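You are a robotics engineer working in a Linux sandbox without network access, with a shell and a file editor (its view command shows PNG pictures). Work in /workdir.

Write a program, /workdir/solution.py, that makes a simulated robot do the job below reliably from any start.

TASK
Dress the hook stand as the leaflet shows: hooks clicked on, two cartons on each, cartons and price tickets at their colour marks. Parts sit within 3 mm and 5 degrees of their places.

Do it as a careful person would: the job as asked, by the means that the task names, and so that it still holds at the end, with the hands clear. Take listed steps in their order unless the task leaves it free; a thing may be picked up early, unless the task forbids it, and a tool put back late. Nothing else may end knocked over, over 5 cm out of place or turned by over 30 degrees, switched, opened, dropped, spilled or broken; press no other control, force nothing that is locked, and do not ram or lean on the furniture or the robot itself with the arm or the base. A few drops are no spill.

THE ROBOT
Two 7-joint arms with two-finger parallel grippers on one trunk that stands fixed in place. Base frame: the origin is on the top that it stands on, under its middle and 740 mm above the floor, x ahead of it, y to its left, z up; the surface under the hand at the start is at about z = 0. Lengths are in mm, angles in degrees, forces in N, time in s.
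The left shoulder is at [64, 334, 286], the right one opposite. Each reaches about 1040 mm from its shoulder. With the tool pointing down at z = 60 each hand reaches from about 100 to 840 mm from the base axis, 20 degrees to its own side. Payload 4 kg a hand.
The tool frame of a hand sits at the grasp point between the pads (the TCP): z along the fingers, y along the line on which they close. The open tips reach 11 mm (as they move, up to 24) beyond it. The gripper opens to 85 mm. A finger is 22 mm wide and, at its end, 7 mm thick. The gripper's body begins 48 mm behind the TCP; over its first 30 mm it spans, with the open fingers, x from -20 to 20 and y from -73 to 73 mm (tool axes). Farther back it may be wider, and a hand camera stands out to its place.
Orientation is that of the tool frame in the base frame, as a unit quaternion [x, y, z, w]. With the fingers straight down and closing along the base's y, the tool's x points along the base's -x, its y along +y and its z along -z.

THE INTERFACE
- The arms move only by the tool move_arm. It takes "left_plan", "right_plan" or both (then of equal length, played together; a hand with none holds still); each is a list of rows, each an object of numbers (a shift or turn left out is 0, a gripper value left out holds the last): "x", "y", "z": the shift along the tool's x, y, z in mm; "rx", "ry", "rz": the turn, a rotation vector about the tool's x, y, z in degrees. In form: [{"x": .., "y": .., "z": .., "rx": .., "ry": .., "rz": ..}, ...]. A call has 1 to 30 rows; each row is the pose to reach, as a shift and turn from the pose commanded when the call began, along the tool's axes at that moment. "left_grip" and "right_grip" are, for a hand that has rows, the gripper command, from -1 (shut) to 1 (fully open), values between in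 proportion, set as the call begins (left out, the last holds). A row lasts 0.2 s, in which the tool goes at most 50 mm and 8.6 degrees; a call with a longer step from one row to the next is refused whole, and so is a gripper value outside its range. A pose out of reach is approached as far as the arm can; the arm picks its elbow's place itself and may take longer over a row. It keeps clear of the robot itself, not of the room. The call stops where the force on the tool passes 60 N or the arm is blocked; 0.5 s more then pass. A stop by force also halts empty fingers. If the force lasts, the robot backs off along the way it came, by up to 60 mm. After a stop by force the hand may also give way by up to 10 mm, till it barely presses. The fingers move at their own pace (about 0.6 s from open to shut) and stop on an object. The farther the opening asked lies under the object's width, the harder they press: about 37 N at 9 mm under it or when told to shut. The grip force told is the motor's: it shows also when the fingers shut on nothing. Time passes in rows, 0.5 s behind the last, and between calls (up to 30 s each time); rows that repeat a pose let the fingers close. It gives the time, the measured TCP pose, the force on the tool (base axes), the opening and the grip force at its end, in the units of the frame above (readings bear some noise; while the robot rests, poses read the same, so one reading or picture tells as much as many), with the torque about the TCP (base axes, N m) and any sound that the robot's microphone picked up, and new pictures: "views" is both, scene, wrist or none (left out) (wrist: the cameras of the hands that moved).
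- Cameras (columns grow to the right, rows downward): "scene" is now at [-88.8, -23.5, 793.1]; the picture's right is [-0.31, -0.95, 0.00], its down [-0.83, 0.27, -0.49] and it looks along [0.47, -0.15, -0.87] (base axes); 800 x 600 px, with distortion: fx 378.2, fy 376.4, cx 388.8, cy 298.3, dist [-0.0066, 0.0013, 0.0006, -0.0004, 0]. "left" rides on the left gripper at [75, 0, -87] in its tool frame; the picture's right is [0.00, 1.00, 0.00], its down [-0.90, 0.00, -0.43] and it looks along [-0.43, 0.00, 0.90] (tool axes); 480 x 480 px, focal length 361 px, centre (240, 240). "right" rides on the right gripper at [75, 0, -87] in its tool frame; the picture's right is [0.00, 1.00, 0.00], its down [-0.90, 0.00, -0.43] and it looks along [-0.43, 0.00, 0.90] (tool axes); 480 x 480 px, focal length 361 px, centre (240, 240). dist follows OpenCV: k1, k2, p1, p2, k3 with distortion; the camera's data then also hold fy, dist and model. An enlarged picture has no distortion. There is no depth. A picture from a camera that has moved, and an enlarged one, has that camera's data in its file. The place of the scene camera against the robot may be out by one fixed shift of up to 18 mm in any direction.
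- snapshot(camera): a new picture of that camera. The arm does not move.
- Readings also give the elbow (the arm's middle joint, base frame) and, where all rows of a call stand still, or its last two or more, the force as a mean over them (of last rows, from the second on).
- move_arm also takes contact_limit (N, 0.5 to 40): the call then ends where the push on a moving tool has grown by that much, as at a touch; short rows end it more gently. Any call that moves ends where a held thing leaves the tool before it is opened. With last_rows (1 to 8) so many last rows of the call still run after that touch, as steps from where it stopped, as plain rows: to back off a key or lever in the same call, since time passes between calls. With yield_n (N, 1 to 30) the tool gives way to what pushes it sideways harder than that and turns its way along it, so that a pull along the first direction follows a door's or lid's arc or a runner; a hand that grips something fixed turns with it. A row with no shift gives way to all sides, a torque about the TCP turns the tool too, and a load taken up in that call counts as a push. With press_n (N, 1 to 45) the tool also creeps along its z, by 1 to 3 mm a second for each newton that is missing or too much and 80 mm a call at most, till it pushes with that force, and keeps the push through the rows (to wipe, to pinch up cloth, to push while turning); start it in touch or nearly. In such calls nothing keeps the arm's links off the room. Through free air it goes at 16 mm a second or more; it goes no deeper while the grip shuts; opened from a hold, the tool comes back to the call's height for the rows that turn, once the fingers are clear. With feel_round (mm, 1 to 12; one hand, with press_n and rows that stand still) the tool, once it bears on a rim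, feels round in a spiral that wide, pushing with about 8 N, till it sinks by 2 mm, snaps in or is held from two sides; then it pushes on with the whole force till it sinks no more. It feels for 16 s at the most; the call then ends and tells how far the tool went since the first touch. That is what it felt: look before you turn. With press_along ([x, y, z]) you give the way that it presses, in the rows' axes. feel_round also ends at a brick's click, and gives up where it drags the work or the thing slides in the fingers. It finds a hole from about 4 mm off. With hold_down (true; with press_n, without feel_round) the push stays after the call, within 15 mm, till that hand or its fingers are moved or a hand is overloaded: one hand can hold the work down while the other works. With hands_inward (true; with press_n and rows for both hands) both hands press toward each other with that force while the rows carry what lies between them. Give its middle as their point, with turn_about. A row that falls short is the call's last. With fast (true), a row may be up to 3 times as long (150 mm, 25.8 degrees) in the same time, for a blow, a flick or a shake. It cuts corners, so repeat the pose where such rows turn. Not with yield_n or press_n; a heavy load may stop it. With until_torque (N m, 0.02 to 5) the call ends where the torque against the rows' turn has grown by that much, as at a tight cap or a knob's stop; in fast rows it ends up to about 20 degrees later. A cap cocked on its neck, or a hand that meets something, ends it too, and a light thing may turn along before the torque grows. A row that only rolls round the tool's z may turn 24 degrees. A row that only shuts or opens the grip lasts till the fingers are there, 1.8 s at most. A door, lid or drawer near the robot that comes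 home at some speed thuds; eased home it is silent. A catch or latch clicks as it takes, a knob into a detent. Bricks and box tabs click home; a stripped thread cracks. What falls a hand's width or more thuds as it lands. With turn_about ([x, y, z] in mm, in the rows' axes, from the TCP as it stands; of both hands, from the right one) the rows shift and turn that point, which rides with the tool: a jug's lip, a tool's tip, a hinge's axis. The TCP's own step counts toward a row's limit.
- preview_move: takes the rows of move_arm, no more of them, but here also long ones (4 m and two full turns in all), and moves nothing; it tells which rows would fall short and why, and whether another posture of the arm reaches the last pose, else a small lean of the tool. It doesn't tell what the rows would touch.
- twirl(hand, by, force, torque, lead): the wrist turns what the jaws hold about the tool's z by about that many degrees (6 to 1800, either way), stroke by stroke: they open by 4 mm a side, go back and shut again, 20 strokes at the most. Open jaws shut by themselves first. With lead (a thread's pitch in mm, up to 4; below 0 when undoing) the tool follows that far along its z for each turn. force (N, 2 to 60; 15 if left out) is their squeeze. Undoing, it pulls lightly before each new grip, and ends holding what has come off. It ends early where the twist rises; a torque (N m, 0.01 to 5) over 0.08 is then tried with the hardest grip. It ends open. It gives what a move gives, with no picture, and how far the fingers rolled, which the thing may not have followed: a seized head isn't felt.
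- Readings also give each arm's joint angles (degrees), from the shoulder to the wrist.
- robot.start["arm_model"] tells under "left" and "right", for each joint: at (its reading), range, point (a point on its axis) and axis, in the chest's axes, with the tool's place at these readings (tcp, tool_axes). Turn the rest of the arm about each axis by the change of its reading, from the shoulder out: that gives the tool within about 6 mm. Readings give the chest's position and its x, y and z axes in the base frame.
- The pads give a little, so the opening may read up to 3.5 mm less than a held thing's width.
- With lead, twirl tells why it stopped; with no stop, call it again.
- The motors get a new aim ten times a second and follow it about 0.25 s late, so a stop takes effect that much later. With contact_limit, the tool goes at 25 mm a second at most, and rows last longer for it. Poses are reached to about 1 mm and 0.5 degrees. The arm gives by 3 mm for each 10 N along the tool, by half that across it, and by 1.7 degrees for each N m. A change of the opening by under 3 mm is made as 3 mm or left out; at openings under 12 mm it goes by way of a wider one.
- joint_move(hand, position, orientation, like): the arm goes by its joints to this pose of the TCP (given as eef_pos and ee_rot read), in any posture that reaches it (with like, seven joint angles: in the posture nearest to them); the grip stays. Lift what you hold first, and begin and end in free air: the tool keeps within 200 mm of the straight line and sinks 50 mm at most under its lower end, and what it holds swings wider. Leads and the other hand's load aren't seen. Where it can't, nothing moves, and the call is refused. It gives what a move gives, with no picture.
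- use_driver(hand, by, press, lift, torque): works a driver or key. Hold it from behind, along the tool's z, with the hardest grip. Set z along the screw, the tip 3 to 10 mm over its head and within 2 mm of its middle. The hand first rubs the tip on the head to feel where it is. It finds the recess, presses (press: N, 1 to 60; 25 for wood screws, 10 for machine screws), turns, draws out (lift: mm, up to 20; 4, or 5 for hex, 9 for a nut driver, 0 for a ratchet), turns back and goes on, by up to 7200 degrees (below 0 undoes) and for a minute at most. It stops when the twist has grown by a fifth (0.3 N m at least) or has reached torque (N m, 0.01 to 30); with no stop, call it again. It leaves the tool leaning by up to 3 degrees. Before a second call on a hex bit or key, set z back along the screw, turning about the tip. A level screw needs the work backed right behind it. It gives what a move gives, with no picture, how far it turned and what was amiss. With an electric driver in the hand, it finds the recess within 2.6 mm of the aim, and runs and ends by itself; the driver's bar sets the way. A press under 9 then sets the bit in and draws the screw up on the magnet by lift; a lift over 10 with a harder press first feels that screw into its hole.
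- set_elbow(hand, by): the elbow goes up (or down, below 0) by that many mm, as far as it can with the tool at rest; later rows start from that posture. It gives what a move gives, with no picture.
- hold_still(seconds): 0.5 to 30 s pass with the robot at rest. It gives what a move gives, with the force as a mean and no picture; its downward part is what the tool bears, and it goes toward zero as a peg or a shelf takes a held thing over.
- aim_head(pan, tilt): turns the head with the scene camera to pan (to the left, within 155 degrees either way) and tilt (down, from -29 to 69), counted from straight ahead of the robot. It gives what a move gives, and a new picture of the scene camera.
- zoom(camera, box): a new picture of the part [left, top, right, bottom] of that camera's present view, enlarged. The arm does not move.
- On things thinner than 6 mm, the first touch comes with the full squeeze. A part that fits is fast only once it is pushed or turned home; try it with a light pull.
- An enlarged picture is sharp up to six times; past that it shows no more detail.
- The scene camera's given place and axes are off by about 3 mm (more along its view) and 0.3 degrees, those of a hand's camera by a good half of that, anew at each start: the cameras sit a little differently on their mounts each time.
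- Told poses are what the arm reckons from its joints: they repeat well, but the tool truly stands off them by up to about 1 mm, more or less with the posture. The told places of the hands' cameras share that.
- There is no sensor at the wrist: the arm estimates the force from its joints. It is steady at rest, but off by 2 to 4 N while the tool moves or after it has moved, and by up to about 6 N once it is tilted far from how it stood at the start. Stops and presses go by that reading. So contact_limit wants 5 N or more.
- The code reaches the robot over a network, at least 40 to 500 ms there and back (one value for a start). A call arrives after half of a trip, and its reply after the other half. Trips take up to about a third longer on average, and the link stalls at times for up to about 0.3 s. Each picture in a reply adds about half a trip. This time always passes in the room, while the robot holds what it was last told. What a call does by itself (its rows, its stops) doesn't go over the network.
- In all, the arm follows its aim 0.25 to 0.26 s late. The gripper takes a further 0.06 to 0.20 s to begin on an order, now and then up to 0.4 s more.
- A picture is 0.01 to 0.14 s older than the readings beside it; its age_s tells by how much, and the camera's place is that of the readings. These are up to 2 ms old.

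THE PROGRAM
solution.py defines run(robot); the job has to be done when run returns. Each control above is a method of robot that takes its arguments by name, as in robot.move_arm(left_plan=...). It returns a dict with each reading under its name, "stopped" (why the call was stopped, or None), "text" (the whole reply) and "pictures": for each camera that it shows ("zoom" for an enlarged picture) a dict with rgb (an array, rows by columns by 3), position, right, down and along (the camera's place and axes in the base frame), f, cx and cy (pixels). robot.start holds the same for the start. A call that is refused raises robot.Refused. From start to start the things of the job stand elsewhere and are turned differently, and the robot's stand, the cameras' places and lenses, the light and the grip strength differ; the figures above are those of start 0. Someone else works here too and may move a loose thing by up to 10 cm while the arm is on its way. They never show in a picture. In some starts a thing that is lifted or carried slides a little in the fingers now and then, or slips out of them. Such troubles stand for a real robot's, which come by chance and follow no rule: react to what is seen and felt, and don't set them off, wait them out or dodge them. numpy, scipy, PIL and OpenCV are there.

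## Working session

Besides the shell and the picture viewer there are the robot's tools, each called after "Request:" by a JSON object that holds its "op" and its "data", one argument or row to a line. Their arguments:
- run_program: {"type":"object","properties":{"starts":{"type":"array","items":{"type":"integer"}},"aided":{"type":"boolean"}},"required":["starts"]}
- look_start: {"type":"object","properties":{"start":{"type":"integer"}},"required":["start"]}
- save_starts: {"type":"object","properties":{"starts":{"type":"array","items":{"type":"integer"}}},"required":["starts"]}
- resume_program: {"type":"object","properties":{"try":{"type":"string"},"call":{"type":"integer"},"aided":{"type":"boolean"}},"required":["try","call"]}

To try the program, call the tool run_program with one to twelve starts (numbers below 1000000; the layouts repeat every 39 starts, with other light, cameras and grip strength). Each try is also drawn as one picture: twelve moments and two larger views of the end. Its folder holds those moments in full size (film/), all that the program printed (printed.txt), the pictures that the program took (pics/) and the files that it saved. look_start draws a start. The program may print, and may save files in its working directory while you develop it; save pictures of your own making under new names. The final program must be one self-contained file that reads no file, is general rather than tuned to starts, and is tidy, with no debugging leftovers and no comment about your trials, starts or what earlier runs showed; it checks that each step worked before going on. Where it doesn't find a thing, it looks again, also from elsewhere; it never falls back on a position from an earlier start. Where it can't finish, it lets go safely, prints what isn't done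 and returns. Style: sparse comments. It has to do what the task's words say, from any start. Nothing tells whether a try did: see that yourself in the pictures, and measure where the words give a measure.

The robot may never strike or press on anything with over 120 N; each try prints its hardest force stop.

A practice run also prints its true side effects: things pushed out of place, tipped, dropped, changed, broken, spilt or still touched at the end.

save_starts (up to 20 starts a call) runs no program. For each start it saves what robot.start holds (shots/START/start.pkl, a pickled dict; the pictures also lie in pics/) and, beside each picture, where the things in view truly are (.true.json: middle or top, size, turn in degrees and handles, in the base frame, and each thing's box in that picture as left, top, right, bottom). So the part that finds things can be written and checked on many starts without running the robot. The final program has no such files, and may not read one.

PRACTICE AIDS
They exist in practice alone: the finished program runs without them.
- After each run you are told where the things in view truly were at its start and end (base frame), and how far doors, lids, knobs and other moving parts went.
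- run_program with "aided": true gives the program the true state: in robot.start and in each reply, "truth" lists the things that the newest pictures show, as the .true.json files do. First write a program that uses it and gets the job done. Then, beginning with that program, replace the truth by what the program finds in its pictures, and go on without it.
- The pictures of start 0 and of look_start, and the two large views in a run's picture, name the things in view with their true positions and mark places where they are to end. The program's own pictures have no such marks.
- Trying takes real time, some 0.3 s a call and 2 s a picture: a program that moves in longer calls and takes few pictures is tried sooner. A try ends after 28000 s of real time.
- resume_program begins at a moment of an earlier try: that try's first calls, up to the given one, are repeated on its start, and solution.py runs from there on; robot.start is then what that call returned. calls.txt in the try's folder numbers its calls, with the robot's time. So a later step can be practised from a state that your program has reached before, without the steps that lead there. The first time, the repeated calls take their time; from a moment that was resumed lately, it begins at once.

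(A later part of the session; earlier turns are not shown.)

```bash
cd /workdir && sed -n 895,935p solution.py && grep -n "def \|raise " solution.py | sed -n 1,400p | grep -n "raise" | head -80; for s in 101 102 104 109; do echo "== $s"; ls runs/042_start$s/pics | grep png | tr '\n' ' '; echo; done
```

```text
            if not self.joint_move(stop):
                with contextlib.suppress(OutOfReach):
                    self.send(self.rows([moved(self.tool, (home - self.tool)[:3, 3] / 3)], STRIDE), preview=True)
        if not self.joint_move(M):
            raise Trouble(f"the {self.side} arm can't change its posture")

    def raise_elbow(self):
        """Undo the upper arm's twist with the tool at rest. Near upright, the elbow's height doesn't tell it."""
        q, _, elbow = self.reach.solve(self.tool)
        wound = abs(self.read("joint angles")[2])
        if q[0, 1] < 12 and 35 < wound < 100:
            self.joint_move(self.tool)
        elif wound > 35 or np.linalg.norm(elbow[0] - self.read("elbow")) > 70:
            self.call("set_elbow", hand=self.side, by=200)

    def straighten(self):
        if np.abs(self.read("joint angles") - self.reach.solve(self.tool)[0]).max() > 90:
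            up = raised(self.tool, max(10.0, HIGH - self.tool[2, 3]))
            for share in (0.0, 0.1, 0.25):
                with contextlib.suppress(OutOfReach):
                    self.send(self.rows([moved(up, share * (self.reach.home - up)[:3, 3])], STRIDE), preview=True)
                    break
            self.fold(self.reach.home)

    def wait(self):
        self.call("hold_still", seconds=1.0)


# ---------------------------------------------------------------- what stands where

CELL, BARE_SHARE = 20.0, 0.2
GRID = np.stack(np.mgrid[-700:900:CELL, -1300:1300:CELL, 0:1], -1)[:, :, 0]
CELLS = GRID.reshape(-1, 3)
RESTING, TIPPED = (5, 5, 0.7, 0.5, 0.5, 8), (5, 5, 0.7, 0.5, 12, 8)
LEANING, STUDIED = (6, 6, 5, 8, 8, 8), (1.5, 1.5, 0.7, 1, 1, 2)
HEAD_POLE = [box((-50, 50), (-50, 50), (0, 42)), box((-38, 38), (-37, 37), (40, 68)),
             box((-33, 33), (-32, 32), (60, 100)), box((-110, 82), (-30, 30), (90, 120)),
             box((-110, 22), (-25, 25), (115, 850))]
Hint = namedtuple("Hint", "paint spot size eye unpack")


6:61:def raised(M, dz):
84:797:            raise Trouble(str(refusal)) from refusal
91:838:            raise OutOfReach("the arm would fall short")
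92:848:            raise Trouble(stopped)
99:899:            raise Trouble(f"the {self.side} arm can't change its posture")
100:901:    def raise_elbow(self):
174:1546:        raise Trouble("there is no clear way")
190:1706:    raise Trouble("the stand is not in sight")
196:1751:        raise Trouble("the arm falls short")
200:1769:            raise Trouble("there is no place to look from")
202:1794:        raise Trouble("the stand and its marks can't be made out")
206:1822:        raise Trouble("the stand can't be found")
221:1944:                raise Trouble(f"the {job.name} can't be fitted")
227:2028:            raise Trouble("the part can't be found")
228:2044:        raise Trouble("there is no way to take the part")
234:2085:        raise Trouble("the carton that is in the way can't be taken off")
240:2133:                raise Trouble("there is no place to look from")
241:2136:                raise Trouble("the stand has been moved")
242:2139:                raise Trouble("the part has gone")
243:2146:        raise Trouble("the part is not as it seemed")
245:2157:                raise Trouble("there is no room for the hand")
246:2161:            raise Trouble("the part doesn't stay in its place")
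247:2171:                raise Trouble("the hand met something")
249:2187:            raise Trouble("the grip missed")
251:2196:            raise Trouble("the finger tips did not come to bear on the part")
253:2215:            raise Trouble("the carton won't come off")
255:2224:            raise Trouble("the part is stuck")
257:2233:            raise Trouble("the part has left the fingers")
259:2261:            raise Trouble("the part can't be made out in the hand")
263:2272:            raise Trouble("the part can't be fitted as it is held")
265:2279:            raise Trouble("the stand has been moved")
267:2294:                    raise Trouble("the part has slid")
268:2297:                raise Trouble("the stand is not where it was")
269:2302:                raise Trouble("the part met something")
270:2303:        raise Trouble("the part won't line up")
273:2316:            raise Trouble("the hook caught on the rail")
275:2327:            raise Trouble("the hook doesn't sit on the rail")
276:2337:        raise Trouble("the hook did not click")
278:2342:            raise Trouble("the carton caught on the hook")
282:2370:            raise Trouble("the ticket caught on its slot")
285:2388:            raise Trouble("there is no room to set the part down")
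288:2415:        raise Trouble("there is nowhere to set the part down")
291:2428:            raise Trouble("the hand is not over the top")
== 101
000_left.png 000_right.png 000_scene.png 004_right.png 006_right.png 009_right.png 012_right.png 014_right.png 017_right.png 024_right.png 027_right.png 029_right.png 032_right.png 037_right.png 040_right.png 041_right.png 046_right.png 052_right.png 058_right.png 061_right.png 064_right.png 067_right.png 069_right.png 074_right.png 077_right.png 083_right.png 085_right.png 086_right.png 091_right.png 097_right.png 102_right.png 104_right.png 105_right.png 110_right.png 116_right.png 123_left.png 125_left.png 128_left.png 130_left.png 132_left.png 139_left.png 142_left.png 147_left.png 150_left.png 155_right.png 159_right.png 162_right.png 169_right.png 171_right.png 175_right.png 178_right.png 180_right.png 184_right.png 190_right.png 195_right.png 197_right.png 199_right.png 200_right.png 205_right.png 206_right.png 207_right.png 211_right.png 213_right.png 217_right.png 219_right.png 221_right.png 222_right.png 225_right.png 227_right.png 232_right.png 234_right.png 235_right.png 236_right.png 239_right.png 241_right.png 246_right.png 248_right.png 249_right.png 250_right.png 253_right.png 256_right.png 258_right.png 260_right.png 262_right.png 266_right.png 271_right.png 272_right.png 273_right.png 278_right.png 279_right.png 280_right.png 283_right.png 286_right.png 290_right.png 292_right.png 293_right.png 294_right.png 297_right.png 299_right.png 304_right.png 306_right.png 307_right.png 308_right.png 311_right.png 313_right.png 318_right.png 320_right.png 321_right.png 322_right.png 325_right.png 327_right.png 329_right.png 332_right.png 334_right.png 338_right.png 340_right.png 341_right.png 344_right.png 349_right.png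 352_right.png 354_right.png 356_right.png 358_right.png 360_right.png 365_right.png 367_right.png 372_right.png 374_right.png 378_right.png 380_right.png 381_right.png 385_right.png 387_right.png 394_right.png 396_right.png 397_right.png 401_right.png 403_right.png 408_right.png 410_right.png 411_right.png 415_right.png 416_right.png 419_right.png 421_right.png 424_right.png 426_right.png 
== 102
000_left.png 000_right.png 000_scene.png 004_right.png 006_right.png 009_right.png 012_right.png 014_right.png 017_right.png 019_right.png 027_right.png 029_right.png 032_right.png 038_right.png 040_right.png 042_right.png 047_right.png 053_right.png 059_right.png 061_right.png 063_right.png 068_right.png 074_right.png 079_right.png 081_right.png 083_right.png 087_right.png 093_right.png 098_right.png 100_right.png 101_right.png 106_right.png 112_right.png 117_right.png 119_right.png 120_right.png 122_right.png 125_right.png 127_right.png 132_right.png 134_right.png 136_right.png 137_right.png 140_right.png 143_right.png 147_right.png 149_right.png 151_right.png 155_right.png 156_right.png 157_right.png 161_right.png 165_right.png 170_right.png 174_right.png 175_right.png 176_right.png 180_right.png 182_right.png 184_right.png 186_right.png 188_right.png 193_right.png 195_right.png 196_right.png 197_right.png 201_right.png 203_right.png 207_right.png 210_right.png 211_right.png 215_right.png 216_right.png 217_right.png 221_right.png 223_right.png 227_right.png 229_right.png 230_right.png 232_right.png 235_right.png 237_right.png 243_right.png 245_right.png 248_right.png 250_right.png 254_right.png 257_right.png 259_right.png 264_right.png 267_right.png 268_right.png 269_right.png 272_right.png 274_right.png 276_right.png 278_right.png 281_right.png 286_right.png 288_right.png 289_right.png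 292_right.png 297_right.png 299_right.png 303_right.png 305_right.png 311_right.png 313_right.png 317_right.png 319_right.png 320_right.png 324_right.png 326_right.png 330_right.png 332_right.png 333_right.png 336_right.png 341_right.png 344_right.png 348_right.png 354_right.png 357_right.png 360_right.png 362_right.png 366_right.png 372_right.png 377_right.png 381_right.png 385_right.png 390_right.png 392_right.png 397_right.png 399_right.png 400_right.png 403_right.png 405_right.png 407_right.png 409_right.png 
== 104
000_left.png 000_right.png 000_scene.png 008_right.png 010_right.png 013_right.png 017_right.png 024_right.png 027_right.png 044_right.png 060_right.png 068_right.png 070_right.png 075_right.png 080_right.png 082_right.png 084_right.png 088_right.png 094_right.png 101_right.png 103_right.png 104_right.png 109_right.png 119_right.png 125_right.png 131_right.png 134_right.png 136_right.png 138_right.png 143_right.png 148_right.png 150_right.png 156_right.png 158_right.png 165_right.png 167_right.png 174_right.png 176_right.png 181_right.png 188_right.png 189_right.png 194_right.png 204_right.png 213_right.png 219_right.png 223_right.png 225_right.png 227_right.png 232_right.png 236_right.png 238_right.png 243_right.png 250_right.png 255_right.png 257_right.png 258_right.png 259_right.png 262_right.png 264_right.png 269_right.png 271_right.png 272_right.png 273_right.png 276_right.png 281_right.png 285_right.png 289_right.png 290_right.png 291_right.png 295_right.png 299_right.png 303_right.png 307_right.png 308_right.png 310_right.png 313_right.png 315_right.png 319_right.png 321_right.png 323_right.png 328_right.png 330_right.png 335_right.png 337_right.png 341_right.png 343_right.png 345_right.png 346_right.png 349_right.png 351_right.png 355_right.png 357_right.png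 358_right.png 359_right.png 363_right.png 365_right.png 369_right.png 371_right.png 372_right.png 373_right.png 376_right.png 379_right.png 383_right.png 385_right.png 391_right.png 393_right.png 398_right.png 400_right.png 401_right.png 402_right.png 405_right.png 407_right.png 411_right.png 413_right.png 415_right.png 421_right.png 423_right.png 424_right.png 427_right.png 431_right.png 436_right.png 439_right.png 444_right.png 448_right.png 452_right.png 454_right.png 456_right.png 459_right.png 462_right.png 466_right.png 470_right.png 471_right.png 474_right.png 476_right.png 481_right.png 483_right.png 484_right.png 487_right.png 489_right.png 493_right.png 495_right.png 
== 109
000_left.png 000_right.png 000_scene.png 004_right.png 006_right.png 009_right.png 012_right.png 014_right.png 017_right.png 020_right.png 023_right.png 028_right.png 031_right.png 032_right.png 037_right.png 043_right.png 049_right.png 052_right.png 053_right.png 058_right.png 065_right.png 070_right.png 075_right.png 077_right.png 082_right.png 085_right.png 088_right.png 093_right.png 095_right.png 096_right.png 101_right.png 107_right.png 112_right.png 116_right.png 118_right.png 122_right.png 128_right.png 133_right.png 135_right.png 136_right.png 137_right.png 141_right.png 145_right.png 150_right.png 154_right.png 156_right.png 157_right.png 160_right.png 162_right.png 167_right.png 169_right.png 170_right.png 171_right.png 175_right.png 177_right.png 181_right.png 184_right.png 185_right.png 186_right.png 193_right.png 199_right.png 201_right.png 206_right.png 208_right.png 209_right.png 210_right.png 213_right.png 216_right.png 218_right.png 220_right.png 222_right.png 228_right.png 230_right.png 231_right.png 232_right.png 235_right.png 237_right.png 242_right.png 244_right.png 245_right.png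 246_right.png 249_right.png 252_right.png 256_right.png 258_right.png 259_right.png 260_right.png 264_right.png 266_right.png 270_right.png 272_right.png 273_right.png 274_right.png 278_right.png 280_right.png 282_right.png 284_right.png 286_right.png 291_right.png 293_right.png 294_right.png 297_right.png 301_right.png 303_right.png 308_right.png 310_right.png 315_right.png 319_right.png 325_right.png 327_right.png 329_right.png 332_right.png 334_right.png 339_right.png 342_right.png 347_right.png 349_right.png 353_right.png 355_right.png 356_right.png 360_right.png 364_right.png 366_right.png 370_right.png 372_right.png 378_right.png 380_right.png 384_right.png 386_right.png 387_right.png 397_right.png 399_right.png 401_right.png 403_right.png 
```

```bash
cd /workdir && sed -n 1915,1990p solution.py; sed -n 2410,2504p solution.py; awk '{print $4}' runs/042_start101/calls.txt | sort | uniq -c; wc -l runs/042_start101/calls.txt; cat runs/042_start101/pics/046_right.json | head -c 900
```

```text
PRESSER = pose(-1, 0, 28, pitch=20, roll=180) @ pose(-11, 0, -tip_reach(0))
LOOSE = (3, 3, 1.5, 3, 2, 3)
SETTLED = {HOOK: LOOSE, CARTON: (3, 3, 0.4, 0.7, 0.3, 3), TICKET: (1, 1.5, 1.5, 1, 2, 1)}
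SLIDES = sorted(itertools.product(range(0, 31, 6), range(-72, 73, 12)), key=lambda s: s[0] + abs(s[1]))


def best_of(plans):
    return max(filter(None, plans), key=lambda plan: plan.worth, default=None)


class Dresser(Scout):
    def __init__(self, robot):
        super().__init__(robot)
        self.jobs, self.trail, self.presses = [], [], Counter()
        self.glimpse, self.shaken = None, False

    def left(self):
        return [job for job in self.jobs if not any(part.job is job for part in self.world.parts)]

    def dress(self):
        """Do the steps in their order; within a step, the job that has been tried least."""
        self.farther.fold(self.farther.reach.folded)
        self.survey()
        self.jobs, tries = jobs_for(self.world.colours), Counter()
        while self.left():
            step = self.left()[0].step
            job = min((job for job in self.left() if job.step == step), key=lambda job: tries[job.name] // 2)
            tries[job.name] += 1
            if tries[job.name] > 14:
                raise Trouble(f"the {job.name} can't be fitted")
            try:
                self.do(job)
            except Trouble:
                self.back_out(job)
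            if self.load:
                self.put_aside(job)
            if "pop" in self.arm.heard:
                self.doubt_hook(self.arm.heard.pop("pop"))
            if self.shaken or job.step > 0 and all(other.step > job.step for other in self.left()):
                self.inspect()

    def doubt_hook(self, spot):
        """The hook nearest to this spot has come unclicked."""
        hooks = [part for part in self.world.parts if part.shape is HOOK and part.job]
        for hook in sorted(hooks, key=lambda hook: np.linalg.norm(hook.middle - spot))[:1]:
            hook.job, self.shaken = None, bool(self.hung())

    def stand_clear(self):
        with contextlib.suppress(Trouble):
            self.retrace()
            if self.load:
                self.put_aside(None)
        with contextlib.suppress(Trouble):
            if lowest(self.arm.tool, self.balls()) < RAIL_TOP + 40:
                self.travel(raised(self.arm.tool, RAIL_TOP + 50 - lowest(self.arm.tool, self.balls())))

    def do(self, job):
        """Shift, drag or clear the way until the part can be fitted, and fit it."""
        for _ in range(12):
            self.use(self.nearer)
            plan = self.choose(job)
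            if plan.action == "press":
                self.travel(raised(self.world.stand @ job.goal @ PRESSER, 70), 0.0)
                return self.press_home(plan.part, job)
            if plan.action == "drag":
                self.drag(plan)
            elif plan.action == "unhang":
                self.unhang(plan)
            elif plan.action in ("shift", "fetch"):
                self.use(self.farther if plan.action == "fetch" else self.nearer)
                self.take(plan)
                self.lift()
                self.set_down(plan.spot)
            elif self.left()[0].step < job.step:
                return None
            elif plan.part.shape is CARTON and plan.part.on_stand is not None:
                way()
            except Trouble:
                self.back_out(job)
            if not self.load:
                return
        raise Trouble("there is nowhere to set the part down")

    def park(self, spots, job, rest):
        job = job if job and job.shape is self.load.shape else None
        spot = self.planner().parking(self.load, self.hold(), rest, spots, job)
        if spot is not None:
            self.set_down(spot)

    def lay_down(self, cell):
        arm, part = self.arm, self.load
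        if cell is not None:
            self.travel(moved(arm.tool, cell + (0, 0, 220) - arm.tool[:3, 3]))
        if self.world.depth_on_top(arm.tool[:3, 3]) < 50:
            raise Trouble("the hand is not over the top")
        self.work(raised(arm.aim, -lowest(arm.aim, hand_balls(arm.gap))), touch=6)
        self.release(arm.tool @ self.in_hand)
        part.forget()

    def examine(self, part, job, views=None):
        """Measure a part at or near its place on the stand; if it isn't there, it counts as lost."""
        world, y = self.world, job.goal[1, 3]
        part.X = world.stand @ job.goal
        if views is None:
            self.sight_stand()
        starts = {HOOK: [job.goal @ pose(0, 0, z, pitch=pitch) for z in (8, 14, 20) for pitch in (0, 15)],
                  CARTON: [hanging(x, y) @ pose(yaw=yaw) for yaw in (0, 22, -22) for x in range(14, int(HOOK_TIP), 6)],
                  TICKET: [job.goal @ pose(0, 0, z, roll=roll) for z in (0, 4, 9) for roll in (0, 8, -8)]}[part.shape]
        taken = [other.X for other in world.known([part]) if other.on_stand is not None and other.shape is part.shape]
        fits = []
        settled = job.goal @ SWUNG if part.shape is CARTON else job.goal
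        for start, spread in [(settled, SETTLED[part.shape]), *((start, LOOSE) for start in starts)]:
            fits.append(world.measure(part, world.stand @ start, views or [self.arm.view], 3.5, spread))
            if any(part.shape.differs(other, fits[-1].X) < 19 for other in taken):
                fits.pop()
            elif fits[-1].support > 0.8 and fits[-1].fill > 0.5:
                break
        best = max(fits, key=lambda result: merit(result) + 0.08 * (result is fits[0]), default=Fit(None, 0.0, 0, 0.0))
        seen = is_likely(best, part.shape) and (best is fits[0] or best.support >= 0.65)
        if seen and world.can_be(part.shape, best.X):
            part.X, part.on_stand, part.spread = best.X, inv(world.stand) @ best.X, LOOSE
        else:
            part.forget()

    def accept(self, part, job, views=None):
        """Count the job as done if the part sits right (a ticket can't sit too low). A measure from one picture,
        or of a half hidden carton, is trusted less."""
        self.examine(part, job, views)
        part.job = None
        if part.X is not None:
            sunk = max(0.0, (job.goal - part.on_stand)[2, 3]) if part.shape is TICKET else 0.0
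            distance, angle = apart(raised(part.on_stand, sunk), job.goal, part.shape.middle)
            hidden = part.shape is CARTON and self.hung(part.on_stand[1, 3], 30)[0] is not part
            if max(distance / 2.6, angle / 4.3) < (2 if not views else 1.5 if hidden else 1):
                part.job = job

    def look_over(self, ys, distance):
        views = []
        for y, side, slant in zip(ys, (-25, 0, 25), (50, 20, 50)):
            target, front = carry(self.world.stand, (60, y, 90)), heading(self.world.stand)
            with contextlib.suppress(Trouble):
                self.use(self.nearer)
                views.append(self.view_of(target, distance, (front + side, front), (slant, 35, 20)))
                if not self.sight_stand(5.0):
                    self.find_stand_again()
                    views = [self.arm.view]
                self.notice()
        return views

    def inspect(self):
        """Measure the cartons and tickets; those that don't sit right, also at a closer look, are to be done again."""
        self.shaken = False
        done = [(part, part.job) for part in self.world.parts if part.job and part.shape is not HOOK]
        for ys, distance in [((-100, 0, 100), 370), *(((y, y, y), 300) for y in STATIONS)]:
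            doubted = [(part, job) for part, job in done if distance > 300 or not part.job and job.goal[1, 3] == ys[0]]
            views = self.look_over(ys, distance) if doubted else []
            for part, job in doubted if views else ():
                self.accept(part, job, views)


def run(robot):
    dresser = None
    try:
        dresser = Dresser(robot)
        dresser.dress()
    except Exception as trouble:
        print(f"Stopped: {trouble}.")
    if dresser:
        dresser.stand_clear()
    undone = [job.name for job in dresser.left()] if dresser and dresser.jobs else ["all of it"]
    print(f"Not done: {', '.join(undone)}." if undone else "The stand is dressed.")
      5 hold_still
      5 joint_move
    281 move_arm
     82 preview_move
      3 set_elbow
376 runs/042_start101/calls.txt
{"position": [404.1, -376.7, 286.7], "right": [0.0053, -1.0, -0.0018], "down": [-0.7039, -0.005, 0.7103], "along": [-0.7103, -0.0025, -0.704], "f": 361.4, "cx": 240.0, "cy": 240.0, "age_s": 0.05}
```

```bash
cd /workdir && mkdir -p /tmp/m && cat > /tmp/m/strip.py <<'E'
import sys,glob,os
from PIL import Image, ImageDraw
def sheet(s, lo, hi, out, cols=8, w=240):
    fs=[f for f in sorted(glob.glob(f'runs/042_start{s}/pics/*.png')) if lo<=int(os.path.basename(f)[:3])<=hi and 'scene' not in f]
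    rows=(len(fs)+cols-1)//cols
    im=Image.new('RGB',(cols*w,rows*w))
    for i,f in enumerate(fs):
        t=Image.open(f).convert('RGB').resize((w,w))
        d=ImageDraw.Draw(t); d.rectangle((0,0,70,12),fill='black'); d.text((2,0),os.path.basename(f)[:-4],fill='yellow')
        im.paste(t,((i%cols)*w,(i//cols)*w))
    im.save(out); print(out,len(fs))
sheet(101,30,70,'/tmp/m/a101.png')
sheet(101,160,300,'/tmp/m/b101.png')
sheet(101,318,426,'/tmp/m/c101.png')
sheet(102,112,260,'/tmp/m/a102.png')
sheet(102,317,365,'/tmp/m/b102.png')
sheet(104,88,145,'/tmp/m/a104.png')
sheet(109,43,95,'/tmp/m/a109.png')
sheet(109,145,200,'/tmp/m/b109.png')
sheet(109,308,372,'/tmp/m/c109.png')
E
python3 /tmp/m/strip.py
```

```text
/tmp/m/a101.png 11
/tmp/m/b101.png 53
/tmp/m/c101.png 42
/tmp/m/a102.png 57
/tmp/m/b102.png 16
/tmp/m/a104.png 13
/tmp/m/a109.png 14
/tmp/m/b109.png 19
/tmp/m/c109.png 21
```

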